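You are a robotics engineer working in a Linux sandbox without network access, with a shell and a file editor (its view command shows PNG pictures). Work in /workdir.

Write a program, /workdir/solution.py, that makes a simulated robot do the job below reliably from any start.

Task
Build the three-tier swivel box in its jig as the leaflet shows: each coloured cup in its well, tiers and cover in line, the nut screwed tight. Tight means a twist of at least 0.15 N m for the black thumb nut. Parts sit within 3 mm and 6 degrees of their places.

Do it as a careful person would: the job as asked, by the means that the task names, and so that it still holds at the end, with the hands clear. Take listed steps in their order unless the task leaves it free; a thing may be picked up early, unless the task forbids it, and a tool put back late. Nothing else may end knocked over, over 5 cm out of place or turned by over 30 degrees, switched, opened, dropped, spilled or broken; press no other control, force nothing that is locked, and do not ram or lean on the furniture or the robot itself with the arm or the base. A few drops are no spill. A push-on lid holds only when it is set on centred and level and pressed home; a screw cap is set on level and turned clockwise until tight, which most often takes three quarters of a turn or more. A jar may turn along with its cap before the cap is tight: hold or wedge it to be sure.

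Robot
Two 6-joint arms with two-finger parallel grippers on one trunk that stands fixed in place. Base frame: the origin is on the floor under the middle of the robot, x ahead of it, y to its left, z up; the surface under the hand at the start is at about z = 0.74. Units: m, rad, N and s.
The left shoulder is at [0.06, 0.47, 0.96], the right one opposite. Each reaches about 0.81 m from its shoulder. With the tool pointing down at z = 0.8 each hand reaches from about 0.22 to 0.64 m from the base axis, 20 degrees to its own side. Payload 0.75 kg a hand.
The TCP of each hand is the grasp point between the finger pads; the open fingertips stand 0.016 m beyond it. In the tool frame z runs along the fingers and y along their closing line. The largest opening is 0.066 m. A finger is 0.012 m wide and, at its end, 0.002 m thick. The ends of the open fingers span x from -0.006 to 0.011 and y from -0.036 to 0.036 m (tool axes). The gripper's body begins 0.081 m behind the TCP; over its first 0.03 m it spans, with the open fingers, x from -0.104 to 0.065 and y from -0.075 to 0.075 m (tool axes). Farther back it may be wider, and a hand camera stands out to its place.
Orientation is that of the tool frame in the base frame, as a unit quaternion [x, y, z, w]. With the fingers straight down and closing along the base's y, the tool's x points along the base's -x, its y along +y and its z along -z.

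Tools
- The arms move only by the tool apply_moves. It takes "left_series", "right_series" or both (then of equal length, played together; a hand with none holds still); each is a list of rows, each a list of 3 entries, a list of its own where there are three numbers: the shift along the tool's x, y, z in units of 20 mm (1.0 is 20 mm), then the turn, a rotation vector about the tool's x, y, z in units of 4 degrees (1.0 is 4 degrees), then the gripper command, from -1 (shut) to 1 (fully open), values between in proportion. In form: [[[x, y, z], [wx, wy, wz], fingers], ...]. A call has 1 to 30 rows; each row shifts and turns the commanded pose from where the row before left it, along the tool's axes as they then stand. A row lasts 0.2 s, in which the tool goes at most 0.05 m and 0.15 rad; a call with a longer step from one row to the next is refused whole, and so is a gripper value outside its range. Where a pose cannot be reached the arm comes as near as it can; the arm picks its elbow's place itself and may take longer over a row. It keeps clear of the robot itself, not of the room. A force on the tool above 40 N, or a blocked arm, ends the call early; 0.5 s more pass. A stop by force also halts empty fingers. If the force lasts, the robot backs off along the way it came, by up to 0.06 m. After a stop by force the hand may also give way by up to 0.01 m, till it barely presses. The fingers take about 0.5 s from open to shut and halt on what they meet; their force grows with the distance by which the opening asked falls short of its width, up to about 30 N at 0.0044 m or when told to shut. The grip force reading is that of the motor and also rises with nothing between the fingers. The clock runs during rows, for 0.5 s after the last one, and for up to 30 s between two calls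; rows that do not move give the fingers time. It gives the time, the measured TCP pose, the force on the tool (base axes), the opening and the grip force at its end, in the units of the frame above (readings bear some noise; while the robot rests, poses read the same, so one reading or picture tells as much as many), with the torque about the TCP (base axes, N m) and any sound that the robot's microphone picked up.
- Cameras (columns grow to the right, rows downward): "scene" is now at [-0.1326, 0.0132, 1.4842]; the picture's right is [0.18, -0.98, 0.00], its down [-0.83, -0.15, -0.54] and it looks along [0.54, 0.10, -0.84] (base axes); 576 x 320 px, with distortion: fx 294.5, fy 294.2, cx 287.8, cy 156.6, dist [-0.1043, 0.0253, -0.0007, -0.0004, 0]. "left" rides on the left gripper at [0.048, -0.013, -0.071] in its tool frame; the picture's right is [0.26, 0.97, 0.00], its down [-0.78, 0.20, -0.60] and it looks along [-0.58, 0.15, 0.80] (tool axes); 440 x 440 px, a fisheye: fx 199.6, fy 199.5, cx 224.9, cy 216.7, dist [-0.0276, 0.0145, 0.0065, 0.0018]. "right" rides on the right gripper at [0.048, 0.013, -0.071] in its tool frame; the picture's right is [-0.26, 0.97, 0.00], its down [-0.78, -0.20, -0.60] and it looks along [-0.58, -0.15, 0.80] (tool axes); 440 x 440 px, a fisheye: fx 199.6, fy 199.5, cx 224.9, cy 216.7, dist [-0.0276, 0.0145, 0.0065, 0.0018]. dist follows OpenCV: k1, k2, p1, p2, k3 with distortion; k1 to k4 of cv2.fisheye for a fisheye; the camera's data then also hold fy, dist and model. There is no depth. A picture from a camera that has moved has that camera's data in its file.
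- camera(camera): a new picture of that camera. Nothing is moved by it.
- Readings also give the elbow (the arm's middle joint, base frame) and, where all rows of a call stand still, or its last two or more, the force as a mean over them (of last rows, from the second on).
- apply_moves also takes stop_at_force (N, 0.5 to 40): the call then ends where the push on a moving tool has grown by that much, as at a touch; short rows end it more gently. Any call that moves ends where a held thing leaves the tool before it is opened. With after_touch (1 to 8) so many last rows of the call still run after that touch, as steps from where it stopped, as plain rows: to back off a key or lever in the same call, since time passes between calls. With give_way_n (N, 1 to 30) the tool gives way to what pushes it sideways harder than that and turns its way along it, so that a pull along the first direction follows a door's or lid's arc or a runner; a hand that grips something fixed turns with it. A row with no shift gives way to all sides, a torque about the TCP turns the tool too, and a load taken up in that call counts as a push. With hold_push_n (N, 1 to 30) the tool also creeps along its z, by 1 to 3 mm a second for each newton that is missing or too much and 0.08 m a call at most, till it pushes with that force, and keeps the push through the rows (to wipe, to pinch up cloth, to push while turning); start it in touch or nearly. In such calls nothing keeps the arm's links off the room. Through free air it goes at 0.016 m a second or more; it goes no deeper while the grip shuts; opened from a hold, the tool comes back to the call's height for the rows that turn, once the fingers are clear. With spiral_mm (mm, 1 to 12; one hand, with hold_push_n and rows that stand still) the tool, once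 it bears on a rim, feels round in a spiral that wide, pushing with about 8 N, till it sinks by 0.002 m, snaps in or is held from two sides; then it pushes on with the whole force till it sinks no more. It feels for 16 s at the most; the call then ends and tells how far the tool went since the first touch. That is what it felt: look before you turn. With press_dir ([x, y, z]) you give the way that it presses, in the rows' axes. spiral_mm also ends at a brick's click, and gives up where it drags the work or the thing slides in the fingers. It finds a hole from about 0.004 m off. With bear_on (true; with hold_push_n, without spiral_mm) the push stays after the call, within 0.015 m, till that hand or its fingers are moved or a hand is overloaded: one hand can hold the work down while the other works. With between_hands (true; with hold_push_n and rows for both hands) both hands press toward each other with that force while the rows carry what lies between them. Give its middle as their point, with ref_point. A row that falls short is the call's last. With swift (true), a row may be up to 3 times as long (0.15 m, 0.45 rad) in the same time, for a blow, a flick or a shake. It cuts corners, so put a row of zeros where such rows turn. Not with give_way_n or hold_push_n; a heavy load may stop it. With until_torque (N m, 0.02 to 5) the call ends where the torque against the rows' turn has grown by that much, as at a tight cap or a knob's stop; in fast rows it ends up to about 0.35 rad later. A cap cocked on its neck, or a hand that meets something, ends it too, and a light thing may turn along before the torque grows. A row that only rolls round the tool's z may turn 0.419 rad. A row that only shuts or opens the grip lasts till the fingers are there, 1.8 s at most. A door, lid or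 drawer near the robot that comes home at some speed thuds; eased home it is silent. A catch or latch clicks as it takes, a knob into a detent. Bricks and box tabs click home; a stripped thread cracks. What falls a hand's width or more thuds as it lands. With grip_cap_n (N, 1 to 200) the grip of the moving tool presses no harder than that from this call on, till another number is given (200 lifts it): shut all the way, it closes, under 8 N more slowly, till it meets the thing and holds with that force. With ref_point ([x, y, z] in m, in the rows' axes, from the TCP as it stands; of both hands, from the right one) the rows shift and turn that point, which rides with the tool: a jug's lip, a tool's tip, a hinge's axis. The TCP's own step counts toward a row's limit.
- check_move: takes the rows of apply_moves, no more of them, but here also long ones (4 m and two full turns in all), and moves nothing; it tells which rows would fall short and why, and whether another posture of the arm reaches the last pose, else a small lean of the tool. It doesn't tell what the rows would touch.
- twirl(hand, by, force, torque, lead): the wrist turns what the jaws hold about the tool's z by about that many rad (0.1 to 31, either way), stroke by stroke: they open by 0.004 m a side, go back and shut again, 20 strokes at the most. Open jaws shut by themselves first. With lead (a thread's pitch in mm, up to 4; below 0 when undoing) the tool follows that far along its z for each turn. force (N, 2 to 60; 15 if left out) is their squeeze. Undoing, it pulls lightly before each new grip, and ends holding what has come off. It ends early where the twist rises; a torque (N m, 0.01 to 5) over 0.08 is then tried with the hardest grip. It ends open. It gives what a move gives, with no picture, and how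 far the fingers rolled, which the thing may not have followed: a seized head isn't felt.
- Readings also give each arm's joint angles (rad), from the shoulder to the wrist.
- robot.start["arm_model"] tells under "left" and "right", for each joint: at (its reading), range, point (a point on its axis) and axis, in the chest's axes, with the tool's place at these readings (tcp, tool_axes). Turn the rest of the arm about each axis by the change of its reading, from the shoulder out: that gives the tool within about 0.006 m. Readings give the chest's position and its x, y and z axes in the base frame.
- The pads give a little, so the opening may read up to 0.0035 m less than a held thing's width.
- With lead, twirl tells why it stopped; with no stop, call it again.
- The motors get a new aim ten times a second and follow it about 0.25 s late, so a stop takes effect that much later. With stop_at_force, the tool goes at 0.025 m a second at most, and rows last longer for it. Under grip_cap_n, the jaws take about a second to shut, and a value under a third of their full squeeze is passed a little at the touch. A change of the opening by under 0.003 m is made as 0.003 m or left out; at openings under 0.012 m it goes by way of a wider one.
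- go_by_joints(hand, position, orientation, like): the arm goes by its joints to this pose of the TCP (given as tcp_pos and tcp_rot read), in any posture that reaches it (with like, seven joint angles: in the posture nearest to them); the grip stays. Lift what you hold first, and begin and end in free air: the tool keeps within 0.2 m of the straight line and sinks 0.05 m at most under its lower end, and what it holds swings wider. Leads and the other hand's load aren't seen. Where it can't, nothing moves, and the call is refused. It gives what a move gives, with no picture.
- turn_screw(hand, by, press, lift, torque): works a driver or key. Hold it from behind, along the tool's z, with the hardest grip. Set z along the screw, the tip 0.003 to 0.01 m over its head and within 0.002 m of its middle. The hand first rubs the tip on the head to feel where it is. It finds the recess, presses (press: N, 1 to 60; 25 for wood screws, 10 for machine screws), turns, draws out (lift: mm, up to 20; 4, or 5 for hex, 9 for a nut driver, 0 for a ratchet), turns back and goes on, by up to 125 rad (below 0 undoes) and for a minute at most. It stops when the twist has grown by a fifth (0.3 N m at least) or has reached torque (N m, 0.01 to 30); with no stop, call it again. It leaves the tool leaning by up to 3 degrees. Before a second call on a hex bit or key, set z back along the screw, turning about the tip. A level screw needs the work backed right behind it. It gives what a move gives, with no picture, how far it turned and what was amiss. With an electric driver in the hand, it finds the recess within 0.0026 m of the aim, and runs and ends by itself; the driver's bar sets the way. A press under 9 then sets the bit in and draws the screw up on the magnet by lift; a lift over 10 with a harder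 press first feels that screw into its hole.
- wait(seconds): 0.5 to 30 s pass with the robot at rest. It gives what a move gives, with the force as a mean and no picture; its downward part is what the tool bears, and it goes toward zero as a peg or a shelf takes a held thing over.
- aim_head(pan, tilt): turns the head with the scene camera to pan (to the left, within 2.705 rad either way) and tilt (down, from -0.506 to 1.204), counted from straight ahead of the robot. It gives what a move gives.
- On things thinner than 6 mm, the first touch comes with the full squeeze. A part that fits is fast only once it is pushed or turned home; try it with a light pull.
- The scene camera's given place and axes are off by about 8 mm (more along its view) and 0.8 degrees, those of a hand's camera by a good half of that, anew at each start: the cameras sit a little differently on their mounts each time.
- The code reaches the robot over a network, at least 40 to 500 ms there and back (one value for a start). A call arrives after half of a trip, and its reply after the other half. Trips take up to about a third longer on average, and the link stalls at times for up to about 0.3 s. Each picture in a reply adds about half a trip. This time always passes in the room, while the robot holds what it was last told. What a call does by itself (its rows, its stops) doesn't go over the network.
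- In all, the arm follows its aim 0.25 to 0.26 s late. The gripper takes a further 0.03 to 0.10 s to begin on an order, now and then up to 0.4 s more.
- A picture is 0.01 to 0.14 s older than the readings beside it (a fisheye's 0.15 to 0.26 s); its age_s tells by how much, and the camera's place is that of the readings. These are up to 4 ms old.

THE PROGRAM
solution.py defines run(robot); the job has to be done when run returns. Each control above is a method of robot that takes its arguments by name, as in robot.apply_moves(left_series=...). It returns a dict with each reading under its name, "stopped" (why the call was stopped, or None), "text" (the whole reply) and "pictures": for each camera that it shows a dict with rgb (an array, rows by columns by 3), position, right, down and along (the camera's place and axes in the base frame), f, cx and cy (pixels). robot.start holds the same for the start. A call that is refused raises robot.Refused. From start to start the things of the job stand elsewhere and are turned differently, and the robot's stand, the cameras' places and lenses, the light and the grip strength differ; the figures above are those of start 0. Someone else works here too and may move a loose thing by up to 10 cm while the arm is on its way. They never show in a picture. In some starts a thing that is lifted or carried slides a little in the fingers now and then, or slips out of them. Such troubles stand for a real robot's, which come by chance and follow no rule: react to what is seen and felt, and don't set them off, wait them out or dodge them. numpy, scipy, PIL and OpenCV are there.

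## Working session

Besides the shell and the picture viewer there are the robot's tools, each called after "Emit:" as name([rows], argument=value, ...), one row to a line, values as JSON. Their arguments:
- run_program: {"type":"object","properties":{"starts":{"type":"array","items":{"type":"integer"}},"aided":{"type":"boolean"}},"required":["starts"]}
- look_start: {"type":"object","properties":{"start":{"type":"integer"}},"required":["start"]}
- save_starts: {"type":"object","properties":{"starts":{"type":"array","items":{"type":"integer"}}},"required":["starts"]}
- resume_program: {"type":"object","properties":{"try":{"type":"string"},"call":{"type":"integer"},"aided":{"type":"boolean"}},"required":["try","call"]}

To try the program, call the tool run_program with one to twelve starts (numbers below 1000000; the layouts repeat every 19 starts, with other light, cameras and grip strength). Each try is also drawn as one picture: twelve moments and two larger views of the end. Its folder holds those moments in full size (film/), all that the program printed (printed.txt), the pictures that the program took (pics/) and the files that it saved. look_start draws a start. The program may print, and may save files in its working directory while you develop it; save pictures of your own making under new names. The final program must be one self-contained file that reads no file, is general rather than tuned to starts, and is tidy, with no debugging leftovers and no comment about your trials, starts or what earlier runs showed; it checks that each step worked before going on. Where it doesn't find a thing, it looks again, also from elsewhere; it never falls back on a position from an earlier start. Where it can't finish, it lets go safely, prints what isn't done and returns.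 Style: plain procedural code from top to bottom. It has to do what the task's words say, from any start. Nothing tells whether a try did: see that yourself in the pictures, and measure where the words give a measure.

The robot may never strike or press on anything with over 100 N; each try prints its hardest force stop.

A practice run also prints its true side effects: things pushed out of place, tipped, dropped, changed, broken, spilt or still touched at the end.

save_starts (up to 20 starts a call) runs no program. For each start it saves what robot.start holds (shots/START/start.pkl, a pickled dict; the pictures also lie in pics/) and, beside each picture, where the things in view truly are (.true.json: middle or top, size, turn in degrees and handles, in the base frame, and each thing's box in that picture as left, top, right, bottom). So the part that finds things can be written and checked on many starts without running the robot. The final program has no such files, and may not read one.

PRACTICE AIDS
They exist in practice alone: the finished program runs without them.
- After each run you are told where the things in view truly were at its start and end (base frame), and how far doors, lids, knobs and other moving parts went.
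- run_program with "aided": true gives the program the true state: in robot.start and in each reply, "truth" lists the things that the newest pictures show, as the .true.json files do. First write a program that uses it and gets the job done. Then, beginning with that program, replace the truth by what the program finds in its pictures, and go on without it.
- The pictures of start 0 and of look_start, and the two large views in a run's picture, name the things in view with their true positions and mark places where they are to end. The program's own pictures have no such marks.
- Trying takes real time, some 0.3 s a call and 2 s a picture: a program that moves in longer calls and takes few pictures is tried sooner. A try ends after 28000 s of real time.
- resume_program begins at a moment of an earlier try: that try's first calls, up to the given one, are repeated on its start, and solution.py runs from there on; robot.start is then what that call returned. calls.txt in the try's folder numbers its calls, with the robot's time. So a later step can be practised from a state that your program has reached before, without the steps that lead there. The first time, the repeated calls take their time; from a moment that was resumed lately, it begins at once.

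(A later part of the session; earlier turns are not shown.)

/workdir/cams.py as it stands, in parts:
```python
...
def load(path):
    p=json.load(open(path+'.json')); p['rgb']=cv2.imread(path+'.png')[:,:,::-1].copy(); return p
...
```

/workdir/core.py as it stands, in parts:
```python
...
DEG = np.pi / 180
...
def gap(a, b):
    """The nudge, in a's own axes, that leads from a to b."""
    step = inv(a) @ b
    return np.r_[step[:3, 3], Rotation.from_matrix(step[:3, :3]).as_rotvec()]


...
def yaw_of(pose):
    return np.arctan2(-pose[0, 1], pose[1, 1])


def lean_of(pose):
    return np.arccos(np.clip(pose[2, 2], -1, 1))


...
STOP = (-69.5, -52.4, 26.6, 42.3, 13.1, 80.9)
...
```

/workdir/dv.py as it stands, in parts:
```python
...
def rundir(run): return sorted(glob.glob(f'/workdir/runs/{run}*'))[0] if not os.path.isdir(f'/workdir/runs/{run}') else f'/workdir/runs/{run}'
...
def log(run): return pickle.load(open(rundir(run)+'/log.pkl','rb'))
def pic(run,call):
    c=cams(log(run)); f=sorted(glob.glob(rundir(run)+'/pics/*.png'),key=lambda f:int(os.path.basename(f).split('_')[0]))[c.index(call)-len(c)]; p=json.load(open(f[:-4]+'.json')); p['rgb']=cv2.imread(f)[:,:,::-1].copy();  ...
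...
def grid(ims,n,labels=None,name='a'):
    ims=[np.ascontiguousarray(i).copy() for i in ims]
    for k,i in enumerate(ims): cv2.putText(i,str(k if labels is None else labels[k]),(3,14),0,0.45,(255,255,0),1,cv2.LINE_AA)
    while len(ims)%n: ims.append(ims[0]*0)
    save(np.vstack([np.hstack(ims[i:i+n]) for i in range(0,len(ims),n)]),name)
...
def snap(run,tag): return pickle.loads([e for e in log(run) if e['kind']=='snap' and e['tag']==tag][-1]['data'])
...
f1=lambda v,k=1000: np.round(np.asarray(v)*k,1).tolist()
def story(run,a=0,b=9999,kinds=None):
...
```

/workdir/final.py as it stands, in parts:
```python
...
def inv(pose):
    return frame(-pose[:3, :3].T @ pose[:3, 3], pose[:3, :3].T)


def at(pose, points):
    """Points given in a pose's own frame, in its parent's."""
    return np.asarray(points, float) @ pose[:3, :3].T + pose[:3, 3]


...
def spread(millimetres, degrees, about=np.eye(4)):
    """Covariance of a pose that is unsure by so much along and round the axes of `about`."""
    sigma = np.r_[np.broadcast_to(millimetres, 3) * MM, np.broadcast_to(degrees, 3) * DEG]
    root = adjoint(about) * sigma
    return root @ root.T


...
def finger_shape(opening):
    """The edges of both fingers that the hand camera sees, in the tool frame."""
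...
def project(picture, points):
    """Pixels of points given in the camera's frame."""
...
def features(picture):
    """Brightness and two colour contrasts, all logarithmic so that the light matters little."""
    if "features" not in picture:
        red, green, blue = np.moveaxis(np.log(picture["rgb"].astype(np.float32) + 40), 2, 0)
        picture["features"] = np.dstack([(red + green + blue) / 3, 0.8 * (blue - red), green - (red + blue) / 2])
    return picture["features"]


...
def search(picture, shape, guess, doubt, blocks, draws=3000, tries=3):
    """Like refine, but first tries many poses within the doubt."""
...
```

```bash
cd /workdir; cat > t41.py <<'EOF'
from dv import *
L=log(sys.argv[1]); lo,hi=int(sys.argv[2]),int(sys.argv[3]); hand=sys.argv[4] if len(sys.argv)>4 else 'left'
for e in L:
    n=e.get('n',-1)
    if not lo<=n<=hi: continue
    if e['kind']=='say': print('   say',e['what'])
    if e['kind']=='call' and e['name']!='camera':
        r=e['reply']; a=e['args']; rows=a.get(hand+'_series') or []
        print(n,e['name'][:5],len(rows),{k:v for k,v in a.items() if 'series' not in k},'pos',np.round(r[hand+'_tcp_pos'],4),'F',np.round(r[hand+'_wrist_force'],1),'w',r[hand+'_gripper_width'],'q',np.round(np.delete(r[hand+'_joint angles'],2),2))
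        if r['stopped']: print('      STOP',r['stopped'], [np.round(x[0],2).tolist()+np.round(x[1],2).tolist() for x in rows[:3]])
EOF
python t41.py 043_start2011 40 72 | cut -c1-420
```

```text
40 apply 15 {} pos [0.36   0.2472 0.7947] F [ 0.9 -0.3  4.7] w 0.049 q [ 0.66  0.41  1.96 -0.05  0.81 -0.02]
42 apply 5 {} pos [0.3588 0.2449 0.7648] F [ 2.4 -2.2  5.6] w 0.049 q [ 0.66  0.49  1.97 -0.04  0.72 -0.03]
44 apply 5 {} pos [0.3602 0.2447 0.7564] F [-11.9   7.4  17.3] w 0.0491 q [ 0.66  0.51  1.97 -0.04  0.7  -0.02]
45 apply 2 {} pos [0.3604 0.2445 0.7564] F [-13.4  11.6  27.9] w 0.0489 q [ 0.66  0.51  1.97 -0.04  0.7  -0.03]
46 apply 2 {} pos [0.3603 0.2446 0.7563] F [-0.1  0.4  3.8] w 0.0491 q [ 0.66  0.51  1.97 -0.04  0.7  -0.03]
      STOP stopped in row 2 (left hand): the force on the tool passed its limit at 40 N (the readings are from after the stop); the commanded pose is now the measured one [[0.07, -0.02, 0.29, 0.01, 0.11, -0.14], [0.0, 0.0, 0.0, 0.0, 0.0, 0.0]]
47 apply 2 {} pos [0.3603 0.2446 0.7564] F [-5.6  5.  19.8] w 0.0489 q [ 0.66  0.51  1.97 -0.04  0.7  -0.03]
49 apply 1 {} pos [0.3573 0.24   0.7563] F [-3.4 -0.7  2.5] w 0.0357 q [ 0.67  0.51  1.97 -0.03  0.69 -0.02]
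      STOP stopped in row 1 (left hand): the force on the tool passed its limit at 40 N (the readings are from after the stop); the commanded pose is now the measured one [[0, 0, 0, 0, 0, 0]]
50 apply 5 {} pos [0.3577 0.2422 0.7742] F [-1.  -0.1 -9. ] w 0.0313 q [ 0.66  0.46  1.97 -0.04  0.74 -0.03]
52 apply 13 {} pos [0.4559 0.1253 0.7993] F [-16.8  16.1   2.3] w 0.0313 q [ 0.74  0.83  1.16 -0.06  1.21  1.1 ]
54 apply 4 {} pos [0.458  0.121  0.7923] F [-8.4  6.9  2.6] w 0.0313 q [ 0.73  0.85  1.14 -0.03  1.2   1.09]
56 apply 2 {} pos [0.4582 0.1225 0.7886] F [-16.8  14.3   2.3] w 0.0313 q [ 0.72  0.86  1.14 -0.02  1.2   1.08]
57 apply 6 {} pos [0.4605 0.1208 0.783 ] F [-14.9  13.3  10.2] w 0.0313 q [ 0.72  0.87  1.13 -0.02  1.18  1.08]
58 apply 5 {} pos [0.4609 0.1206 0.7828] F [ 0.6 -1.8 17.1] w 0.0313 q [ 0.72  0.87  1.13 -0.02  1.18  1.08]
59 apply 1 {} pos [0.4615 0.1192 0.783 ] F [ 3.9 -4.1 14.9] w 0.0413 q [ 0.72  0.87  1.13 -0.02  1.17  1.08]
60 apply 7 {} pos [0.4621 0.1194 0.824 ] F [-3.9  2.6 -8.5] w 0.0413 q [ 0.72  0.81  1.11 -0.02  1.26  1.08]
   say home0.88[0.6,-1.0,0.9]
62 apply 1 {} pos [0.463  0.119  0.8255] F [ 2.1 -1.4 -7. ] w 0.0493 q [ 0.72  0.8   1.11 -0.02  1.26  1.08]
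63 apply 17 {} pos [0.4544 0.2404 0.7963] F [ 3.5 -2.6  6.1] w 0.0493 q [ 0.51  0.57  1.66  0.06  0.87 -0.76]
65 apply 5 {} pos [0.4452 0.2378 0.7654] F [ 4.9 -2.3  6. ] w 0.0493 q [ 0.52  0.62  1.7   0.08  0.79 -0.76]
67 apply 5 {} pos [0.4452 0.2392 0.7565] F [-15.1   9.1  13.4] w 0.0486 q [ 0.52  0.64  1.69  0.07  0.78 -0.75]
68 apply 2 {} pos [0.4462 0.2393 0.7563] F [-13.3  10.4  21. ] w 0.0478 q [ 0.52  0.64  1.69  0.07  0.78 -0.74]
69 apply 2 {} pos [0.4467 0.2393 0.7562] F [-12.2  12.4  28.7] w 0.0475 q [ 0.52  0.64  1.69  0.06  0.77 -0.74]
70 apply 2 {} pos [0.4459 0.239  0.7563] F [-6.3  3.4  4.1] w 0.0488 q [ 0.52  0.64  1.69  0.07  0.78 -0.74]
      STOP stopped in row 2 (left hand): the force on the tool passed its limit at 40 N (the readings are from after the stop); the commanded pose is now the measured one [[-0.05, -0.08, 0.19, 0.03, -0.01, 0.21], [0.0, 0.0, 0.0, 0.0, 0.0, 0.0]]
72 apply 1 {} pos [0.4473 0.2386 0.7564] F [ 3.9 -2.9 -0.3] w 0.0315 q [ 0.52  0.64  1.69  0.06  0.77 -0.74]
```

```bash
cd /workdir; ls src; grep -n "^def " src/p8*.py src/p9*.py | cut -c1-110; sed -n '/^def pick/,/^def put_down/p' src/p8*.py src/p9*.py
```

```text
p1_frames.py
p2_shapes.py
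p3_track.py
p4_move.py
p5_calib.py
p6_find.py
p7_plan.py
p8_look.py
p9a_hand.py
p9b_box.py
p9c_nut.py
p9d_task.py
src/p8_look.py:3:def blocks_for(job, arm, picture, without=None):
src/p8_look.py:14:def fit_jig(job, arm, picture, doubt, draws=500):
src/p8_look.py:21:def sight_jig(job, arm, picture, draws=500):
src/p8_look.py:29:def sight_held(arm, picture):
src/p8_look.py:50:def notice(job, arm, picture):
src/p8_look.py:61:def is_taken(job, name, pose):
src/p8_look.py:67:def take_stock(job, sights):
src/p8_look.py:82:def view_pose(arm, target, distance, swivel, tilt):
src/p8_look.py:93:def park(job, arm):
src/p8_look.py:98:def use(job, hand):
src/p8_look.py:106:def look_at(job, hand, target, distance, swivel, tilt):
src/p8_look.py:119:def calibrate_arm(job, hand):
src/p8_look.py:132:def sweep(job, hand, swivel):
src/p8_look.py:143:def map_table(job):
src/p8_look.py:164:def survey(job):
src/p8_look.py:181:def searching(job, near):
src/p8_look.py:192:def find(job, name):
src/p9a_hand.py:3:def sight_part(job, arm, picture, part, doubt, threshold=0.6):
src/p9a_hand.py:12:def holds(arm, kind):
src/p9a_hand.py:16:def lose(arm, part):
src/p9a_hand.py:26:def squeezed(kind, pose):
src/p9a_hand.py:35:def shut_on(arm, part):
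src/p9a_hand.py:43:def pick(job, arm, part, leg):
src/p9a_hand.py:70:def carry(job, arm, goal):
src/p9a_hand.py:82:def release(arm, opening):
src/p9a_hand.py:91:def put_down(job, arm, goal, measure=True):
src/p9a_hand.py:104:def drag_out(job, part):
src/p9a_hand.py:128:def bring_over(job, arm, leg, height):
src/p9b_box.py:13:def hole_of(kind):
src/p9b_box.py:17:def on_post(job, kind, height, yaw=0.0):
src/p9b_box.py:22:def swivelling(kind, height, degrees):
src/p9b_box.py:27:def in_well(job, x, level):
src/p9b_box.py:33:def look_at_box(job, arm):
src/p9b_box.py:42:def cocked(seat, heading):
src/p9b_box.py:48:def sight_in_well(job, arm, name, seat):
src/p9b_box.py:66:def press_level(arm, seat, pose):
src/p9b_box.py:81:def lower_cup(job, arm, goal, x, level):
src/p9b_box.py:100:def put_in_well(job, arm, name, leg, x, level):
src/p9b_box.py:114:def settle_cup(job, arm, name):
src/p9b_box.py:130:def sunk(job, arm):
src/p9b_box.py:141:def find_post(job, arm, entry):
src/p9b_box.py:162:def slide_down(arm, goal):
src/p9b_box.py:176:def height_on_post(job, arm, part, heights):
src/p9b_box.py:188:def put_on_post(job, arm, leg):
src/p9b_box.py:215:def square_up(job):
src/p9b_box.py:240:def out_of_line(job):
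src/p9c_nut.py:8:def nut_pose(job, heading):
src/p9c_nut.py:14:def best_stroke(job):
src/p9c_nut.py:35:def stroke(job, arm, grasp, start, end, until):
src/p9c_nut.py:58:def is_tight(job):
src/p9c_nut.py:64:def grip_nut(job, arm, grasp, heading):
src/p9c_nut.py:80:def screw(job, until):
src/p9c_nut.py:108:def run_down(job):
src/p9d_task.py:10:def set_aside(job, name):
src/p9d_task.py:24:def make_room(job, name, moved):
src/p9d_task.py:38:def fetch_out(job, name, level):
src/p9d_task.py:46:def goal_of(job, kind, x, level):
src/p9d_task.py:54:def install(job, name, x, level):
src/p9d_task.py:80:def build(job):
src/p9d_task.py:88:def fasten(job):
src/p9d_task.py:106:def let_go(job, arm):
src/p9d_task.py:118:def run(robot):
def pick(job, arm, part, leg):
    """Come down on a part, measuring it at three heights, grip it and lift it; False if it is lost."""
    kind, grasp = part["kind"], leg["grasp"]
    part["pose"] = leg["from"]
    set_fingers(arm, leg["opening"])
    travel(job, arm, shift(z=0.045) @ part["pose"] @ grasp)
    if not sight_part(job, arm, take_picture(arm), part, lying(4, 3, kind)):
        return lose(arm, part)
    move(arm, shift(z=0.015) @ part["pose"] @ grasp, 0.012, rest=2)
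    if not sight_part(job, arm, take_picture(arm), part, lying(1.5, 1.5, kind), 0.5):
        return lose(arm, part)
    move(arm, shift(z=0.001) @ part["pose"] @ grasp, 0.004, rest=1)
    if miss(arm, part["pose"] @ grasp)[2] > 7 * MM:
        part["blocked"] += 1
        say("BLOCKED")  # dbg
        return lose(arm, part)
    settle(arm, part["pose"] @ grasp, 1.3 * MM, tries=3)
    sight_part(job, arm, take_picture(arm), part, lying(1, 1, kind), 0.5)
    note("grasp", miss=miss(arm, part["pose"] @ grasp))  # dbg
    if shut_on(arm, part):
        move(arm, shift(z=0.02) @ tool(arm), 0.01, rest=2)
    if not holds(arm, kind):
        return lose(arm, part)
    sight_held(arm, take_picture(arm))
    return True


def carry(job, arm, goal):
    """Bring the held part to a pose; False if it is lost on the way."""
    part = arm["held"]
    for _ in range(3):
        stopped = travel(job, arm, goal @ inv(part["in hand"]))
        if not holds(arm, part["kind"]):
            return lose(arm, part)
        if not stopped:
            break
    return True


def release(arm, opening):
    """Open the fingers and rise clear of the part."""
    part = arm["held"]
    pose = tool(arm) @ part["in hand"]
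    part["pose"], arm["held"] = upright(*pose[:3, 3], yaw_of(pose)), None
    set_fingers(arm, opening)
    move(arm, shift(z=0.04) @ tool(arm), 0.012, rest=2)


def put_down(job, arm, goal, measure=True):
```

```bash
cd /workdir; cat dv.py; sed -n 1,330p final.py | sed -n '15,175p'
```

```text
import pickle, json, glob, os, sys
from core import *
import core
core.note=core.say=core.snapshot=lambda *a,**k:None
core.f1=lambda v,k=1000: np.round(np.asarray(v)*k,1).tolist()
np.set_printoptions(precision=4, suppress=True, linewidth=170)
def read_pose(reply,hand): return frame(reply[hand+'_tcp_pos'],Rotation.from_quat(reply[hand+'_tcp_rot']).as_matrix())
def rundir(run): return sorted(glob.glob(f'/workdir/runs/{run}*'))[0] if not os.path.isdir(f'/workdir/runs/{run}') else f'/workdir/runs/{run}'
import functools
@functools.lru_cache(8)
def log(run): return pickle.load(open(rundir(run)+'/log.pkl','rb'))
def pic(run,call):
    c=cams(log(run)); f=sorted(glob.glob(rundir(run)+'/pics/*.png'),key=lambda f:int(os.path.basename(f).split('_')[0]))[c.index(call)-len(c)]; p=json.load(open(f[:-4]+'.json')); p['rgb']=cv2.imread(f)[:,:,::-1].copy(); p['call']=call; p['name']=f.split('_')[-1][:-4]; return p
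def save(im,name='a'): cv2.imwrite(f'/workdir/v/{name}.png',np.ascontiguousarray(im[:,:,::-1]) if im.ndim==3 else im)
def grid(ims,n,labels=None,name='a'):
    ims=[np.ascontiguousarray(i).copy() for i in ims]
    for k,i in enumerate(ims): cv2.putText(i,str(k if labels is None else labels[k]),(3,14),0,0.45,(255,255,0),1,cv2.LINE_AA)
    while len(ims)%n: ims.append(ims[0]*0)
    save(np.vstack([np.hstack(ims[i:i+n]) for i in range(0,len(ims),n)]),name)
def show(p,fits=(),s=1,crop=None,centre=None):
    im=cv2.resize(p['rgb'],None,fx=s,fy=s,interpolation=cv2.INTER_CUBIC); allv=[]
    for f in fits:
        if f is None: continue
        uv=project(p,at(f['pose'],f['points'])); allv.append(uv)
        for q,w in zip(uv,f['weights']): cv2.circle(im,tuple(np.round(((q+.5)*s-.5)*16).astype(int)),10,(0,255,0) if w>0.5 else (255,0,255),-1,cv2.LINE_AA,4)
    if crop:
        if centre is None: uv=np.vstack(allv) if allv else np.array([[225,217]]); centre=(uv.min(0)+uv.max(0))/2
        im=cv2.getRectSubPix(im,(crop,crop),(float(round(centre[0]*s)),float(round(centre[1]*s))))
    return np.ascontiguousarray(im[::-1,::-1]) if p['model']=='fisheye' else im
def fits(L,call): return [e['fit'] for e in L if e['kind']=='fit' and e['call']==call]
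def cams(L): return [e['n'] for e in L if e['kind']=='call' and e['name']=='camera']
def view(run,calls,n=3,s=1,crop=None,over=True,centre=None):
    L=log(run); grid([show(pic(run,c),fits(L,c) if over else [],s,crop,centre) for c in calls],n,calls)
def snap(run,tag): return pickle.loads([e for e in log(run) if e['kind']=='snap' and e['tag']==tag][-1]['data'])
def flat(p,x0,x1,y0,y1,res,z=0.745):
    X,Y=np.meshgrid(np.arange(x1,x0,-res),np.arange(y1,y0,-res),indexing='ij'); P=at(inv(p['pose']),np.dstack([X,Y,0*X+z])); uv=project(p,P).astype(np.float32)
    return cv2.remap(p['rgb'],uv,None,cv2.INTER_LINEAR)*(in_view(p,uv)&(P[...,2]>0))[...,None].astype(np.uint8)
def survey(run):
    L=log(run); return [dict(pic(run,e['picture']['call']),**e['picture']) for e in L if e['kind']=='survey']
def trace(run,a,b,hand=None):
    for e in log(run):
        if e['kind']=='call' and a<=e['n']<=b:
            r=e['reply']
            if 't' not in r: print(e['n'],e['name']); continue
            h=hand or next((k[:-7] for k in e['args'] if k.endswith('_series')),e['args'].get('hand','right')); rows=e['args'].get(h+'_series',[])
            q=np.delete(r[h+'_joint angles'],2); T=read_pose(r,h); w=at(T,(0,0,-WRIST_TO_TCP))-shoulder(h)
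            print(e['n'],e['name'][:5],h[0],len(rows),'t%.1f'%r['t'],(T[:3,3]*1000).round(1).tolist(),'q',q.round(2).tolist(),'span %.3f'%np.linalg.norm(w),'F',np.round(r[h+'_wrist_force']).astype(int).tolist(),'M',r[h+'_ft_torque'],'w',r[h+'_gripper_width'],'STOP' if r['stopped'] else '')
def lags(run,hand,a=0,b=9999,start=None):
    """replay commanded poses; returns list of (n, q_cmd, q_read)"""
    s=int(run.split('start')[1].split('_')[0]); out=[]; c=None
    for e in log(run):
        if e['kind']=='first': c=read_pose(e['reply'],hand)
    if c is None: c=read_pose(pickle.load(open(f'/workdir/shots/{s}/start.pkl','rb')),hand)
    for e in log(run):
        if e['kind']!='call' or 't' not in e['reply']: continue
        rows=e['args'].get(hand+'_series',[])
        for r in rows: c=c@nudge(np.r_[np.array(r[0])*.02,np.array(r[1])*4*DEG])
        arm={'hand':hand}; note_readings(arm,e['reply'])
        if e['reply']['stopped'] and rows: c=read_pose(e['reply'],hand)
        if rows and a<=e['n']<=b: out.append((e['n'],inverse(hand,c),arm['q'],len(rows)))
    return out
f1=lambda v,k=1000: np.round(np.asarray(v)*k,1).tolist()
def story(run,a=0,b=9999,kinds=None):
    o=''
    for e in log(run):
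        if not a<=e.get('n',0)<=b or (kinds and e['kind'] not in kinds): continue
        k=e['kind']
        if k=='leg': g=e['leg']; o+='\n%d %s %s %s t%.0f c%.1f:'%(e['n'],e['name'],g['hand'][0],'' if g['final'] else 'STAGE',-np.arcsin((g['to']@g['grasp'])[2,0])/DEG,g['cost'])
        elif k=='part': o+=' p%.2f/%.1f,%.1f'%(e['score'],np.hypot(*e['moved'][:2])*1000,e['moved'][2]*1000)
        elif k=='grasp': o+=' G%s'%f1(e['miss'])
        elif k=='lined': o+=' L@%d%s'%(e['n'],f1(e['miss']))
        elif k=='dip': o+=' dip%.1f%s'%(e['sunk']*1000,f1(e['miss'][:2]))
        elif k=='down': o+=' D%s'%f1(e['miss'])
        elif k=='say': o+=' '+e['what']
    print(o.replace(', ',','))
def truth_at(run,n,name=None):
    t=None
    for e in log(run):
        if e['kind']=='call' and e['n']<=n and e['reply'].get('truth'): t=e['reply']['truth']
    t=t['things'] if isinstance(t,dict) else t
    return [(x['name'][-9:],x['centre'],x['yaw'],x['tilt']) for x in t if name is None or name in x['name']]
def text(run,n): return [e['text'] for e in log(run) if e['kind']=='call' and e['n']==n][0]
def incs(run,hand,a,b):
    Z=lags(run,hand)
    for p,c in zip(Z,Z[1:]):
        if a<=c[0]<=b: print(c[0],c[3],'cmd',np.round((c[1]-p[1])*1000).astype(int),'got',np.round((c[2]-p[2])*1000).astype(int),'lag',np.round((c[2]-c[1]-sag(hand,c[2]))*1000).astype(int),'d',f1(forward(hand,c[2])[0][:3,3]-forward(hand,p[2])[0][:3,3]))
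def hand_blocks(e,opening):
    seat=inv(e['cam'])@e['tool']
    return [(seat,PALM_SOLID)]+[(seat@shift(y=side*opening/2),pl) for side in(-1,1) for pl in FINGER_SOLIDS[side]]
def cases(runs,what,near=0.16):
    """(picture, fit entry, blocks, held) for close sightings of a kind"""
    out=[]
    for run in runs:
        L=log(run); last=None; done=set()
        for e in L:
            if e['kind']=='call' and 't' in e['reply']: last=e['reply']
            if e['kind']=='fit' and e['what']==what and e['fit'] and e['fit']['score']>0.55 and e['call'] not in done and np.linalg.norm(e['fit']['pose'][:3,3])<near:
                done.add(e['call']); p=pic(run,e['call']); p['pose']=e['cam']; p['tool']=e['tool']; h=p['name']
                out.append((p,e,hand_blocks(e,last[h+'_gripper_width']),last[h+'_grip_force']>10))
    return out
TN={'tier':'tier','cover':'cover','collar':'collar','nut':'nut','cup':'cup'}
def true_near(run,n,pos,kind):
    t=None
    for e in log(run):
        if e['kind']=='call' and e['n']==n: t=e['reply'].get('truth')
    if not t: return None
    t=t['things'] if isinstance(t,dict) else t
    t=[x for x in t if kind in x['name'] and 'bottom' not in x['name']]
    return min(t,key=lambda x:np.linalg.norm(np.array(x['centre'])-pos),default=None)
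def w2t(run):
    """world (program) -> true base frame"""
    jig=snap(run,'surveyed')['jig']; t=[x for x in truth_at(run,cams(log(run))[1],'bottom')][0]
    return upright(*t[1][:2],TABLE,t[2]*DEG)@inv(jig)
from scipy.spatial import ConvexHull
from scipy.spatial.distance import cdist
from scipy.spatial.transform import Rotation

MM = 0.001
DEG = np.pi / 180
TABLE = 0.74
SIDE = {"right": 1, "left": -1}


# ---------------------------------------------------------------- frames

def frame(position=(0, 0, 0), rotation=np.eye(3)):
    pose = np.eye(4)
    pose[:3, :3] = rotation
    pose[:3, 3] = position
    return pose


def shift(x=0.0, y=0.0, z=0.0):
    return frame((x, y, z))


def turn(axis, angle):
    """Rotation about the x (0), y (1) or z (2) axis."""
    i, j = (axis + 1) % 3, (axis + 2) % 3
    pose = np.eye(4)
    pose[i, i] = pose[j, j] = np.cos(angle)
    pose[j, i] = np.sin(angle)
    pose[i, j] = -pose[j, i]
    return pose


def inv(pose):
    return frame(-pose[:3, :3].T @ pose[:3, 3], pose[:3, :3].T)


def at(pose, points):
    """Points given in a pose's own frame, in its parent's."""
    return np.asarray(points, float) @ pose[:3, :3].T + pose[:3, 3]


def nudge(step):
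    """The pose made of a shift and a rotation vector."""
    return frame(step[:3], cv2.Rodrigues(np.array(step[3:], float))[0])


def gap(a, b):
    """The nudge, in a's own axes, that leads from a to b."""
    step = inv(a) @ b
    return np.r_[step[:3, 3], Rotation.from_matrix(step[:3, :3]).as_rotvec()]


def adjoint(pose):
    """Carries a small nudge from the pose's own axes into its parent's."""
    rotation = pose[:3, :3]
    lever = np.cross(pose[:3, 3], rotation.T).T
    return np.block([[rotation, lever], [np.zeros((3, 3)), rotation]])


def spread(millimetres, degrees, about=np.eye(4)):
    """Covariance of a pose that is unsure by so much along and round the axes of `about`."""
    sigma = np.r_[np.broadcast_to(millimetres, 3) * MM, np.broadcast_to(degrees, 3) * DEG]
    root = adjoint(about) * sigma
    return root @ root.T


def wrap(angle):
    return (angle + np.pi) % (2 * np.pi) - np.pi


def yaw_of(pose):
    return np.arctan2(-pose[0, 1], pose[1, 1])


def lean_of(pose):
    return np.arccos(np.clip(pose[2, 2], -1, 1))


def upright(x, y, z, yaw):
    return shift(x, y, z) @ turn(2, yaw)


def apart(a, b):
    return np.hypot(*(a[:2, 3] - b[:2, 3]))


def pointing(heading, tilt):
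    """Fingers down, then swung by `tilt` towards `heading`, the way the hand camera faces."""
    return turn(2, heading) @ turn(1, np.pi - tilt)


# ---------------------------------------------------------------- kinematics

UPPER_ARM = np.hypot(0.06, 0.3)
UPPER_BEND = np.arctan2(0.06, 0.3)
FOREARM = 0.3
WRIST_TO_TCP = 0.1997
JOINT_LOW = np.array([-2.9, -1.6, 0.42, -1.9, 0.25, -2.93])
JOINT_HIGH = np.array([2.9, 1.2, 2.75, 1.9, 2.1, 2.93])


def shoulder(hand):
    return np.array([0.06, -0.47 * SIDE[hand], 0.96])


def forward(hand, q):
    """Tool pose at the joint angles q, and the joints' screw axes as columns."""
    side = SIDE[hand]
    chain = [(2, side, 0, (0, 0, 0)), (1, 1, 0, (0.06, 0, 0.3)), (1, 1, -np.pi / 2, (FOREARM, 0, 0)),
             (0, side, 0, (0, 0, 0)), (1, 1, 0, (0, 0, 0)), (0, side, 0, (WRIST_TO_TCP, 0, 0))]
    pose, points, axes = frame(shoulder(hand)), [], []
    for angle, (axis, sign, zero, link) in zip(q, chain):
        points.append(pose[:3, 3])
        axes.append(sign * pose[:3, axis])
        pose = pose @ turn(axis, sign * angle + zero) @ frame(link)
    return pose @ turn(1, np.pi / 2), np.c_[np.cross(points, axes), axes].T


def inverse(hand, pose):
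    """Joint angles for a tool pose; beyond its reach the arm is stretched towards it."""
    side = SIDE[hand]
    x, y, z = pose[:3, 3] - WRIST_TO_TCP * pose[:3, 2] - shoulder(hand)
    bearing, radius = np.arctan2(y, x), np.hypot(x, y)
    span = np.hypot(radius, z)
    cosine = (UPPER_ARM ** 2 + span ** 2 - FOREARM ** 2) / (2 * UPPER_ARM * span)
    upper = np.arctan2(z, radius) + np.arccos(min(cosine, 1))
    fore = np.arctan2(z - UPPER_ARM * np.sin(upper), radius - UPPER_ARM * np.cos(upper))
    lift = np.pi / 2 - upper - UPPER_BEND
    wrist = turn(1, fore) @ turn(2, -bearing) @ pose @ turn(1, -np.pi / 2)
    return np.array([side * bearing, lift, np.pi / 2 - fore - lift,
                     side * np.arctan2(wrist[1, 0], -wrist[2, 0]), np.arccos(np.clip(wrist[0, 0], -1, 1)),
                     side * np.arctan2(wrist[0, 1], wrist[0, 2])])


def tool_at(arm, q):
    """Where the tool truly is when the joints read q."""
    return frame(arm["errors"][6:9]) @ forward(arm["hand"], q + arm["errors"][:6])[0]


def joints_for(arm, pose):
    """What the joints read when the tool truly is at this pose."""
    return inverse(arm["hand"], frame(-arm["errors"][6:9]) @ pose) - arm["errors"][:6]


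def tool(arm):
    return tool_at(arm, arm["q"])


def joint_room(arm, pose):
    """How far the tightest joint is from its useful limit at this pose; below zero it is out of reach."""
    q = joints_for(arm, pose)
    return min((q - JOINT_LOW).min(), (JOINT_HIGH - q).min(), q[2] + arm["errors"][2] - JOINT_LOW[2])


# ---------------------------------------------------------------- shapes
# A shape has sharp edges (rows of point and direction), rounded bodies that show an outline,
# and convex solids that hide what lies behind them. Its origin is under its middle.
# A box is (x from, x to, y from, y to, z from, z to); a profile is a list of (radius, height).

TIER_LENGTH, TIER_WIDTH, TIER_HEIGHT, COVER_HEIGHT = 124.0, 50.0, 23.0, 12.0
```

```bash
cd /workdir; cat src/p8_look.py | sed -n 1,180p; sed -n 1,42p src/p9a_hand.py; sed -n 88,160p src/p9a_hand.py
```

```text
# ---------------------------------------------------------------- looking

def blocks_for(job, arm, picture, without=None):
    """What may hide things in this picture: the hand, the jig and the parts, but for one of them."""
    camera = inv(picture["pose"])
    blocks = picture["blocks"] + [(camera @ job["jig"], planes) for planes in JIG["solids"] if without is not JIG]
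    for part in job["parts"].values():
        if part is not without and part["pose"] is not None:
            pose = picture["tool"] @ part["in hand"] if part is arm["held"] else part["pose"]
            blocks.append((camera @ pose, SHAPES[part["kind"]]["hull"]))
    return blocks


def fit_jig(job, arm, picture, doubt, draws=500):
    """The jig's fit to a picture, or None if that doesn't show enough of it."""
    doubt = doubt_at(picture, job["jig"]) + doubt
    fit = search(picture, JIG, inv(picture["pose"]) @ job["jig"], doubt, blocks_for(job, arm, picture, JIG), draws, 4)
    return fit if fit and fit["score"] > 0.6 and len(fit["points"]) > 50 else None


def sight_jig(job, arm, picture, draws=500):
    """Calibrate the arm further if the picture shows the jig."""
    fit = fit_jig(job, arm, picture, spread(0.4, 0.1), draws)
    if fit:
        calibrate(arm, job["jig"], picture, fit)
    return fit is not None


def sight_held(arm, picture):
    """Measure how the held part sits in the fingers; it may have slid down or swung about the pads."""
    part, seat = arm["held"], inv(picture["pose"]) @ picture["tool"]
    pads, fits = inv(part["as gripped"]) @ frame(PAD), []
    swing = 1.5 if SHAPES[part["kind"]]["round"] else 9
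    firm = spread((0.8, 0.4, 0.8), (0.6, 1, 0.6), pads)
    for doubt in (firm, firm + spread((0.8, 0, 0.8), (0, swing, 0), pads) + spread((0, 0, 5), 0)):
        fits.append(search(picture, SHAPES[part["kind"]], seat @ part["as gripped"], doubt, picture["blocks"]))
    if None in fits or max(fit["score"] for fit in fits) < 0.55:
        return False
    change = gap(fits[0]["pose"], fits[1]["pose"])
    rise = (inv(fits[0]["pose"]) @ fits[1]["pose"] @ pads - pads)[2, 3]
    slid = (evidence(fits[1]) > evidence(fits[0]) + 0.06 * fits[0]["size"] and (rise < 0 or swing > 2)
            and (np.linalg.norm(change[:3]) > 1.2 * MM or np.linalg.norm(change[3:]) > DEG))
    part["in hand"] = inv(seat) @ fits[int(slid)]["pose"]
    slid and say("SLID%s%s" % (f1(gap(part["as gripped"], part["in hand"])[:3]), f1(gap(part["as gripped"], part["in hand"])[3:], 57.3)))  # dbg
    if slid:
        part["as gripped"] = part["in hand"]
    return True


def notice(job, arm, picture):
    """Take note of the bare table in a picture; gives the sights of loose parts in it."""
    camera = inv(picture["pose"])
    blocks = picture["blocks"] + [(camera @ job["jig"], planes - [0, 0, 0, 2 * MM]) for planes in JIG["solids"]]
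    blocks += [(camera @ part["pose"], SHAPES[part["kind"]]["hull"]) for part in job["parts"].values()
               if part["placed"] and part["kind"] != "cup"]
    view, shown = top_view(picture, 0, blocks)
    job["table"] |= shown & (cv2.blur(unlike_table(view, arm["table colour"]), (3, 3)) < 0.1)
    return spot_parts(picture, arm["table colour"], blocks)


def is_taken(job, name, pose):
    """Whether a part of another name is known to lie at this place."""
    return any((np.abs((inv(part["pose"]) @ pose)[:2, 3]) < SHAPES[part["kind"]]["body"][:, :2].max(0)).all()
               for other, part in job["parts"].items() if other != name and part["pose"] is not None)


def take_stock(job, sights):
    """Put each loose part down for the place where it was seen most and best, and never two for one place."""
    support = [worth + sum(1 + other[1] for other in sights if other[0] == name and apart(other[2], pose) < 0.012)
               for name, worth, pose in sights]
    settled = {name for name, part in job["parts"].items() if part["placed"]}
    for name, worth, pose in [sights[index] for index in np.argsort(support)[::-1]]:
        part = job["parts"][name]
        if name not in settled and not is_taken(job, name, pose):
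            settled.add(name)
            if part["pose"] is None or worth > min(part["worth"], 0.5):
                part.update(pose=pose, worth=worth)
                cv2.fillConvexPoly(job["table"].view(np.uint8), footprint(at(pose, SHAPES[part["kind"]]["body"])), 1)
    job["ground"] = ground_heights(job)


def view_pose(arm, target, distance, swivel, tilt):
    """A pose within reach from which the hand camera has the target in sight, or None."""
    bearing = np.arctan2(*(target - shoulder(arm["hand"]))[1::-1])
    for more in np.arange(0, 50, 5) * DEG:
        pose = frame(target) @ turn(2, bearing) @ turn(1, -more) @ pointing(swivel, tilt)
        pose = pose @ turn(1, -8 * DEG) @ shift(z=-distance) @ turn(1, 8 * DEG) @ frame(-arm["mount"][:3, 3])
        if joint_room(arm, pose) > 0.08 and joints_for(arm, pose)[2] > 0.7 and pose[2, 3] > TABLE + 0.135:
            return pose
    return None


def park(job, arm):
    travel(job, arm, parking_pose(arm), 0.04)
    arm["parked"] = True


def use(job, hand):
    """Get the other hand out of the way."""
    for other in job["arms"].values():
        if other["hand"] != hand and not other["parked"]:
            park(job, other)
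    return job["arms"][hand]


def look_at(job, hand, target, distance, swivel, tilt):
    """Take a picture of a place from above; None if the hand can't get there."""
    arm = job["arms"][hand]
    pose = view_pose(arm, np.array(target), distance, swivel, tilt)
    if pose is None or lift_needed(height_maps(job)[0], at(pose, hand_cloud(FULL_OPENING))) > -0.01:
        return None
    use(job, hand)
    if arm["grip"] < 1:
        set_fingers(arm, FULL_OPENING)
    travel(job, arm, pose, 0.035)
    return take_picture(arm)


def calibrate_arm(job, hand):
    """Look at the jig from several sides; gives the pictures, or nothing if the jig isn't borne out."""
    arm, pictures = job["arms"][hand], []
    for distance, swivel, tilt in ((0.28, 0, 0), (0.22, 70, 0), (0.2, 0, 35), (0.22, -70, 0), (0.25, 35, 20),
                                   (0.25, -35, 20), (0.3, 0, 20)):
        picture = look_at(job, hand, at(job["jig"], (0, 0, 0.03)), distance, swivel * DEG * SIDE[hand], tilt * DEG)
        if picture and sight_jig(job, arm, picture, 20000):
            pictures.append(picture)
        if len(pictures) == 4:
            return pictures
    return []


def sweep(job, hand, swivel):
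    """Pictures of this hand's half of the table."""
    for x, y in ((-0.13, 0.1), (0.09, 0.1), (0.09, 0.3), (-0.13, 0.3)):
        target = job["jig"][:3, 3] + (x, -y * SIDE[hand], 0)
        bearing = np.arctan2(*(target - shoulder(hand))[1::-1])
        picture = look_at(job, hand, target, 0.27, swivel * SIDE[hand] - bearing, 15 * DEG * (x > 0))
        if picture:
            sight_jig(job, job["arms"][hand], picture)
            yield picture


def map_table(job):
    """Calibrate both arms on the jig and take stock of the table; False if the jig isn't where it is thought to be."""
    pictures, sights = {}, []
    for arm in job["arms"].values():
        arm.update(errors=np.zeros(15), sightings=[], doubt=arm["prior"])
    for hand in job["arms"]:
        pictures[hand] = calibrate_arm(job, hand)
        if not pictures[hand]:
            return False
        pictures[hand] += list(sweep(job, hand, 0))
    for hand, arm in job["arms"].items():
        for picture in pictures[hand]:
            place_picture(arm, picture)
        arm["table colour"] = table_colour(pictures[hand])
        while pictures[hand]:
            sights += notice(job, arm, pictures[hand].pop())
    cv2.fillConvexPoly(job["table"].view(np.uint8), footprint(at(job["jig"], corners(BOARD))), 1)
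    take_stock(job, sights)
    return True


def survey(job):
    """Look for the jig with the head camera until the hand cameras bear it out."""
    robot = job["robot"]
    for pan, tilt in ((0, 0.9), (0.15, 1.0), (-0.15, 0.8)):
        robot.aim_head(pan=pan, tilt=tilt)
        robot.wait(seconds=0.5)
        scene = dict(robot.camera(camera="scene")["pictures"]["scene"])
        scene["pose"] = given_pose(scene)
        for _, pose in spot_jigs(scene)[:2]:
            job["jig"] = pose
            if map_table(job):
                return
        for arm in job["arms"].values():
            park(job, arm)
    raise RuntimeError("the jig is nowhere to be seen")


# ---------------------------------------------------------------- picking up and putting down

def sight_part(job, arm, picture, part, doubt, threshold=0.6):
    """Measure a part that lies about where it is thought to; False if it isn't there."""
    score, pose = fit_part(picture, part["kind"], part["pose"], doubt, blocks_for(job, arm, picture, part))
    note("part", score=score, moved=gap(part["pose"], pose))  # dbg
    if score > threshold:
        part["pose"] = pose
    return score > threshold


def holds(arm, kind):
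    return -4.5 * MM < arm["opening"] - SHAPES[kind]["width"] < 4 * MM


def lose(arm, part):
    """The part is gone from its place or from the fingers: rise clear and mark it as missing."""
    say("LOST")  # dbg
    part.update(pose=None, near=tool(arm)[:3, 3], placed=False)
    arm["held"] = None
    set_fingers(arm, open_for(part["kind"]))
    move(arm, shift(z=0.04) @ tool(arm), 0.015)
    return False


def squeezed(kind, pose):
    """A part's pose in the tool frame once the pads have drawn it into the middle and squared it up."""
    centre = frame(pose[:3, 3] if SHAPES[kind]["round"] else PAD)
    side = pose[:3, 1] * np.sign(pose[1, 1])
    if not SHAPES[kind]["round"]:
        pose = centre @ nudge(np.r_[0, 0, 0, np.cross(side, (0, 1, 0))]) @ inv(centre) @ pose
    return shift(y=-pose[1, 3]) @ pose


def shut_on(arm, part):
    """Shut the fingers on a part; False if they don't stop at its width."""
    part["in hand"] = part["as gripped"] = squeezed(part["kind"], inv(tool(arm)) @ part["pose"])
    set_fingers(arm, 0)
    arm["held"] = part
    return holds(arm, part["kind"])


    move(arm, shift(z=0.04) @ tool(arm), 0.012, rest=2)


def put_down(job, arm, goal, measure=True):
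    """Set the held part on the table; False if it is lost on the way."""
    part = arm["held"]
    if not carry(job, arm, shift(z=0.02) @ goal):
        return False
    if measure:
        sight_held(arm, take_picture(arm))
    move(arm, shift(z=-0.003) @ goal @ inv(part["in hand"]), 0.005, rest=1, free=False)
    release(arm, open_for(part["kind"]))
    part.update(pose=goal, blocked=0)
    return True


def drag_out(job, part):
    """Draw a part that no grasp reaches into the open with one fingertip; False if there is no way to."""
    drag = plan_drag(job, part)
    if drag is None:
        return False
    hand, touch, pull = drag
    say("\ndrag %s %s %s" % (hand, f1(touch[:3, 2], 1), f1(pull[:3, 3])))  # dbg
    arm, planned = use(job, hand), part["pose"][:3, 3].copy()
    set_fingers(arm, FULL_OPENING)
    travel(job, arm, shift(z=0.03) @ touch)
    for height in (0.008, -0.005):
        picture = take_picture(arm)
        sight_jig(job, arm, picture)
        sight_part(job, arm, picture, part, lying(3, 3, part["kind"]))
        goal = frame(part["pose"][:3, 3] - planned) @ shift(z=height) @ touch
        move(arm, goal, 0.004, rest=2, free=height > 0)
        note("down", miss=miss(arm, goal))  # dbg
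    follow(arm, between(arm, goal, pull @ goal, 0.005), rest=1, free=False)
    note("down", miss=miss(arm, pull @ goal))  # dbg
    move(arm, shift(z=0.03) @ pull @ goal, 0.01, rest=1)
    part.update(pose=None, near=planned + pull[:3, 3], blocked=0)
    return True


def bring_over(job, arm, leg, height):
    """Carry the held part to a height over its goal. If it has slid too far to go on with, it is put back."""
    part = arm["held"]
    if not carry(job, arm, shift(z=height) @ leg["to"]):
        return False
    picture = take_picture(arm)
    seen = sight_held(arm, picture)
    sight_jig(job, arm, picture)
    swung = lean_of(leg["to"] @ leg["grasp"] @ part["in hand"]) > 14 * DEG
    if (seen and not swung and joint_room(arm, leg["to"] @ inv(part["in hand"])) > -0.04) or part["put back"] > 1:
        return True
    say("PUTBACK %s %s" % (seen, swung))  # dbg
    part["put back"] += 1
    part["in hand"] = inv(leg["grasp"])
    put_down(job, arm, leg["from"], measure=False)
    return False
```

```bash
cd /workdir; python - <<'EOF'
from dv import *
story('043_start2011',0,450)
j=snap('043_start2011','surveyed')
print(f1(j['jig'][:3,3]), yaw_of(j['jig'])/DEG, lean_of(j['jig'])/DEG)
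for h,a in j['arms'].items():
    e=a['errors']; print(h,'joint',np.round(e[:6]/DEG,2),'sh',f1(e[6:9]),'cam',f1(e[9:12]),np.round(e[12:]/DEG,2),'mount',f1(gap(a['given mount'],a['mount'])[:3]),np.round(gap(a['given mount'],a['mount'])[3:]/DEG,2), len(a['sightings']))
for e in log('043_start2011'):
    if e['kind']=='fit' and e['n']<45 and e['what'] in('other','jig') and e['fit']: print(e['n'],e['what'],round(e['fit']['score'],2),round(e['fit']['size']),round(e['fit']['surprise'],1))
EOF
```

```text
 missing []
38 red cup l  t0 c0.2: p0.87/1.1,-1.0 p0.80/0.3,0.5 p0.77/0.1,0.3 G[0.3,-1.3,5.9] L@56[-0.7,0.5,11.8] D[1.9,-1.4,6.4] D[2.4,-1.7,6.1] home0.88[0.6,-1.0,0.9]
61 yellow cup l  t6 c0.3: p0.81/7.1,-0.2 p0.74/0.7,0.9 p0.77/0.4,0.3 G[-1.3,0.9,4.0] L@80[0.0,-0.2,10.9] D[2.3,-3.6,8.2] D[3.4,-4.3,8.4] home0.82[0.9,-0.6,1.3]
85 pale tier l  t-18 c2.2: p0.86/3.9,-0.4 p0.82/0.5,-0.2 p0.81/0.9,-0.1 G[-0.1,0.5,3.2] LOST
100 pale tier l  t-18 c2.2: p0.84/1.2,0.2 p0.81/0.6,0.1 p0.81/0.8,-0.3 G[0.3,0.6,3.2] L@123[-0.5,1.0,2.8] dip4.5/[-1.3,-0.1,-4.8] dip8.0/[-0.8,-0.2,-8.1] D[0.3,-2.0,57.5] D[0.1,-1.6,48.0] D[-0.0,-1.3,37.7] D[-0.1,-2.1,27.8] D[-0.3,-2.3,18.8] D[0.7,-2.6,8.5] D[1.1,-1.8,0.7] D[1.0,-1.5,0.2] seat0.78[-0.0,1.3,0.1],3.4
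139 green cup l  t0 c0.1: p0.80/1.8,-1.5 p0.81/0.6,-0.4 p0.79/0.5,0.4 G[-1.1,-1.2,4.9] LOST
155 green cup l  t0 c0.1: p0.82/0.2,-1.5 p0.81/1.0,-0.3 p0.79/0.3,0.5 G[-1.2,-0.2,5.0] LOST
171 green cup l  t0 c0.1: p0.79/0.9,-1.2 p0.83/0.8,-0.7 p0.78/0.4,0.4 G[1.1,-1.1,5.0] p0.78/1.0,-0.2 L@190[-0.2,0.5,10.4] D[3.4,-2.7,6.5] D[4.2,-3.4,6.1] home0.90[0.8,-0.6,0.4]
195 orange cup l  t6 c0.1: p0.86/0.8,-0.5 p0.76/0.6,0.7 p0.80/0.3,0.7 G[0.4,-2.2,2.7] p0.77/1.0,0.5 L@215[0.7,0.5,10.9] D[4.3,-1.8,7.5] D[4.8,-2.4,7.4] home0.86[0.9,-2.0,1.0]
220 dark tier l STAGE t0 c2.3: p0.74/1.9,0.3 p0.73/0.1,0.3 p0.72/0.3,0.2 G[0.6,2.3,2.4]
235 dark tier l  t-18 c2.0: p0.82/4.1,-0.5 p0.78/0.0,-0.1 p0.78/0.5,0.0 G[-1.1,0.3,2.6] L@255[-0.2,0.4,0.4] dip5.3/[-1.8,0.0,-5.4] D[-0.1,-3.0,36.2] D[-0.8,-1.6,22.9] D[-0.6,-1.5,11.4] D[0.5,-2.1,1.0] D[0.5,-2.1,0.6] seat0.75[-0.2,1.2,-1.1],3.8
266 blue cup l  t0 c0.1: p0.83/3.2,-0.8 p0.80/0.7,-0.5 p0.79/0.3,0.3 G[-1.1,-0.9,3.9] p0.74/0.8,-0.3 L@284[-0.7,0.5,10.4] D[1.3,-1.6,8.1] D[2.9,-2.8,8.0] home0.86[0.8,-0.2,1.1]
289 purple cup l  t-6 c0.4: p0.77/2.0,-1.5 p0.80/0.5,-0.3 p0.76/0.5,0.0 G[-1.0,0.3,3.8] p0.68/1.3,-0.3 L@309[0.2,-0.4,11.8] D[3.6,-2.4,8.0] D[4.0,-2.9,7.9] home0.86[-0.6,-0.5,0.9]
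314 cover r  t30 c2.4: p0.86/0.3,1.4 p0.86/0.3,0.1 p0.83/0.5,0.2 G[-0.2,-0.3,0.8] L@331[0.1,-0.4,4.0] dip6.4/[0.6,0.4,-6.9] D[0.4,1.3,12.0] D[0.6,1.1,1.3] D[1.1,1.7,0.8] seat0.89[-0.5,0.0,1.1],3.3
340 collar r  t-24 c3.6: p0.89/1.0,0.2 p0.82/0.2,0.7 p0.83/0.1,0.6 G[-0.3,-0.9,-0.8] L@361[0.6,-0.3,2.5] dip0.2/[0.2,1.4,-0.2] L@373[1.4,0.2,5.6] dip1.0/[1.6,3.9,-1.1] dip0.9/[0.9,3.7,-0.8] L@385[0.0,-0.0,1.2] dip3.6/[0.4,0.8,-2.1] dip5.8/[-0.1,0.3,-5.9] D[1.5,2.6,3.0] D[1.3,2.3,1.2] D[1.7,2.4,0.1] seat0.86[-0.6,0.5,-0.5],-66.6
397 nut l  t18 c0.9: p0.85/2.7,-0.0 p0.78/0.4,0.4 p0.76/0.3,0.5 G[-0.2,-1.1,3.9] L@417[0.0,0.2,5.1] dip2.3/[-0.1,1.4,-3.2] dip2.2/[0.3,1.9,-3.3] L@431[-1.6,0.7,4.0] dip-0.3/[4.5,1.1,-0.2] L@441[0.0,0.4,4.8] dip3.0/[1.5,2.4,-3.8] seat0.89[1.9,1.4,-0.3],43.6 
screw l t18 135 | 0.0
[455.7, 80.9, 740.0] -90.45105258710656 0.0
right joint [ 0.33  0.41  0.05 -1.55 -0.25  1.39] sh [3.5, 4.9, 5.4] cam [-0.3, 0.0, 0.1] [-0.15  0.    0.02] mount [3.3, -0.9, 7.3] [-0.18  0.34  0.21] 7
left joint [-0.28 -0.34  0.98  2.27 -3.03 -1.26] sh [0.0, 7.2, 13.7] cam [1.7, -0.2, -2.4] [0.62 0.07 0.24] mount [-5.0, -1.6, 6.7] [-0.27  0.8  -0.73] 7
0 other 0.85 148 4.2
1 other 0.72 147 14.7
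5 jig 0.62 127 1.2
5 jig 0.8 140 0.9
5 jig 0.38 123 1.2
5 jig 0.51 128 11.7
5 jig 0.37 137 0.7
5 jig 0.41 150 5.3
5 jig 0.35 133 9.7
5 jig 0.32 140 10.5
5 jig 0.54 124 8.2
5 jig 0.44 134 7.0
7 jig 0.83 319 0.3
9 jig 0.83 392 4.6
11 jig 0.73 475 3.8
13 jig 0.77 417 2.3
15 jig 0.87 141 5.1
17 jig 0.8 266 2.7
21 jig 0.87 84 0.3
24 jig 0.85 293 1.6
26 jig 0.79 382 15.9
28 jig 0.85 471 30.0
30 jig 0.83 384 41.7
32 jig 0.84 190 71.2
34 jig 0.81 254 6.6
38 jig 0.81 138 47.5
```

```bash
cd /workdir; cat > t42.py <<'EOF'
from dv import *
def startpic(run,h):
    f=rundir(run)+f'/pics/000_{h}.png'; p=json.load(open(f[:-4]+'.json')); p['rgb']=cv2.imread(f)[:,:,::-1].copy(); return p
def draw(p,fit,s=1.5):
    im=cv2.resize((255*(p['rgb']/255.)**0.55).astype(np.uint8),None,fx=s,fy=s,interpolation=cv2.INTER_CUBIC)
    for q in project(p,at(fit['pose'],fit['points'])): cv2.circle(im,tuple(np.round(((q+.5)*s-.5)*16).astype(int)),12,(0,255,0),-1,cv2.LINE_AA,4)
    return im
def mfit(p,given,opening=0.066):
    p = dict(p, features=features(dict(p)) * np.float32([0.35, 0.1, 0.1]))
    doubt = spread((2.8, 2.8, 7), 0.35, given)
    return search(p, finger_shape(opening), inv(given), doubt, [], tries=4)
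if __name__=='__main__':
    run='043_start2011'; j=snap(run,'surveyed'); a=j['arms']['left']; ims=[]
    for c in [0,24,26,28,30,32,34,36,38]:
        try: p=startpic(run,'left') if c==0 else pic(run,c)
        except ValueError: continue
        f=mfit(p,a['given mount']); g=gap(a['given mount'],inv(f['pose']))
        print(c,round(f['score'],2),round(f['surprise'],1),f1(g[:3]),np.round(g[3:]/DEG,2))
        ims.append(draw(p,f))
    grid(ims[:2],2)
EOF
python t42.py; cat src/p5_calib.py | head -24; sed -n '/^def finger_shape/,/^$/p' final.py; grep -n "FINGER" src/p2*.py
```

```text
0 0.72 14.7 [-5.0, -1.6, 6.7] [-0.27  0.8  -0.73]
24 0.88 2.4 [-0.6, 3.1, -5.9] [-0.09  0.09  0.17]
26 0.87 2.4 [-0.4, 3.1, -6.0] [-0.14  0.01  0.17]
28 0.85 2.4 [-0.4, 3.1, -6.0] [-0.13  0.01  0.16]
30 0.88 2.7 [-0.2, 3.4, -6.1] [-0.04 -0.06  0.22]
32 0.87 2.7 [-0.2, 3.4, -6.1] [-0.05 -0.09  0.19]
34 0.87 2.7 [-0.2, 3.2, -6.0] [-0.14 -0.05  0.24]
36 0.84 2.8 [-0.2, 3.4, -6.1] [-0.06 -0.09  0.24]
38 0.77 3.2 [-0.0, 3.4, -6.3] [-0.09 -0.11  0.29]
# ---------------------------------------------------------------- calibration
# An arm's errors are six joint offsets, a shift of its shoulder and a nudge of its camera.

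def fit_mount(arm, picture):
    """Find the camera's true seat from the open fingers in its picture."""
    picture = dict(picture, features=features(dict(picture)) * np.float32([0.35, 0.1, 0.1]))
    doubt = spread((2.8, 2.8, 7), 0.35, arm["given mount"])
    fit = search(picture, finger_shape(arm["opening"]), inv(arm["given mount"]), doubt, [], tries=4)
    good = fit is not None and fit["score"] > 0.55
    arm["mount"] = inv(fit["pose"]) if good else arm["given mount"]
    if good:
        doubt = np.linalg.inv(np.linalg.inv(doubt) + fit["info"]) + spread(0.4, 0.1)
    into_camera = adjoint(inv(arm["mount"]))
    arm["prior"] = np.diag(np.r_[3.5 * DEG, np.full(5, 2.5 * DEG), 0.02, 0.02, 0.006, np.zeros(6)] ** 2)
    arm["prior"][9:, 9:] = into_camera @ doubt @ into_camera.T
    arm["doubt"] = arm["prior"]


def camera_at(arm, q):
    """The camera's true pose, and how it moves (in world axes) with each of the arm's errors."""
    errors = arm["errors"]
    pose, screws = forward(arm["hand"], q + errors[:6])
    base = frame(errors[6:9])
    camera = base @ pose @ arm["mount"] @ nudge(errors[9:])
def finger_shape(opening):
    """The edges of both fingers that the hand camera sees, in the tool frame."""
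    edges = []
    for side in (-1, 1):
        near, far, back, outer, heel = [(x, side * (opening / MM / 2 + y), z) for x, y, z in (
            (7.2, 0, 16), (-1.6, 0, 16), (-23.8, 6.15, -45), (7.9, 2.33, 16), (17.4, 23.3, -32))]
        edges += [line(near, far, 0.5, 1.5), line(far, back, 1.5, 3), line(outer, heel, 1.5, 3)]
    return {"edges": np.vstack(edges), "rounds": [], "solids": []}

100:FINGER = [np.array(piece) * MM for piece in (
105:FINGER_SOLIDS = {side: [solid(piece * [1, side, 1], 1.2) for piece in FINGER] for side in (-1, 1)}
```

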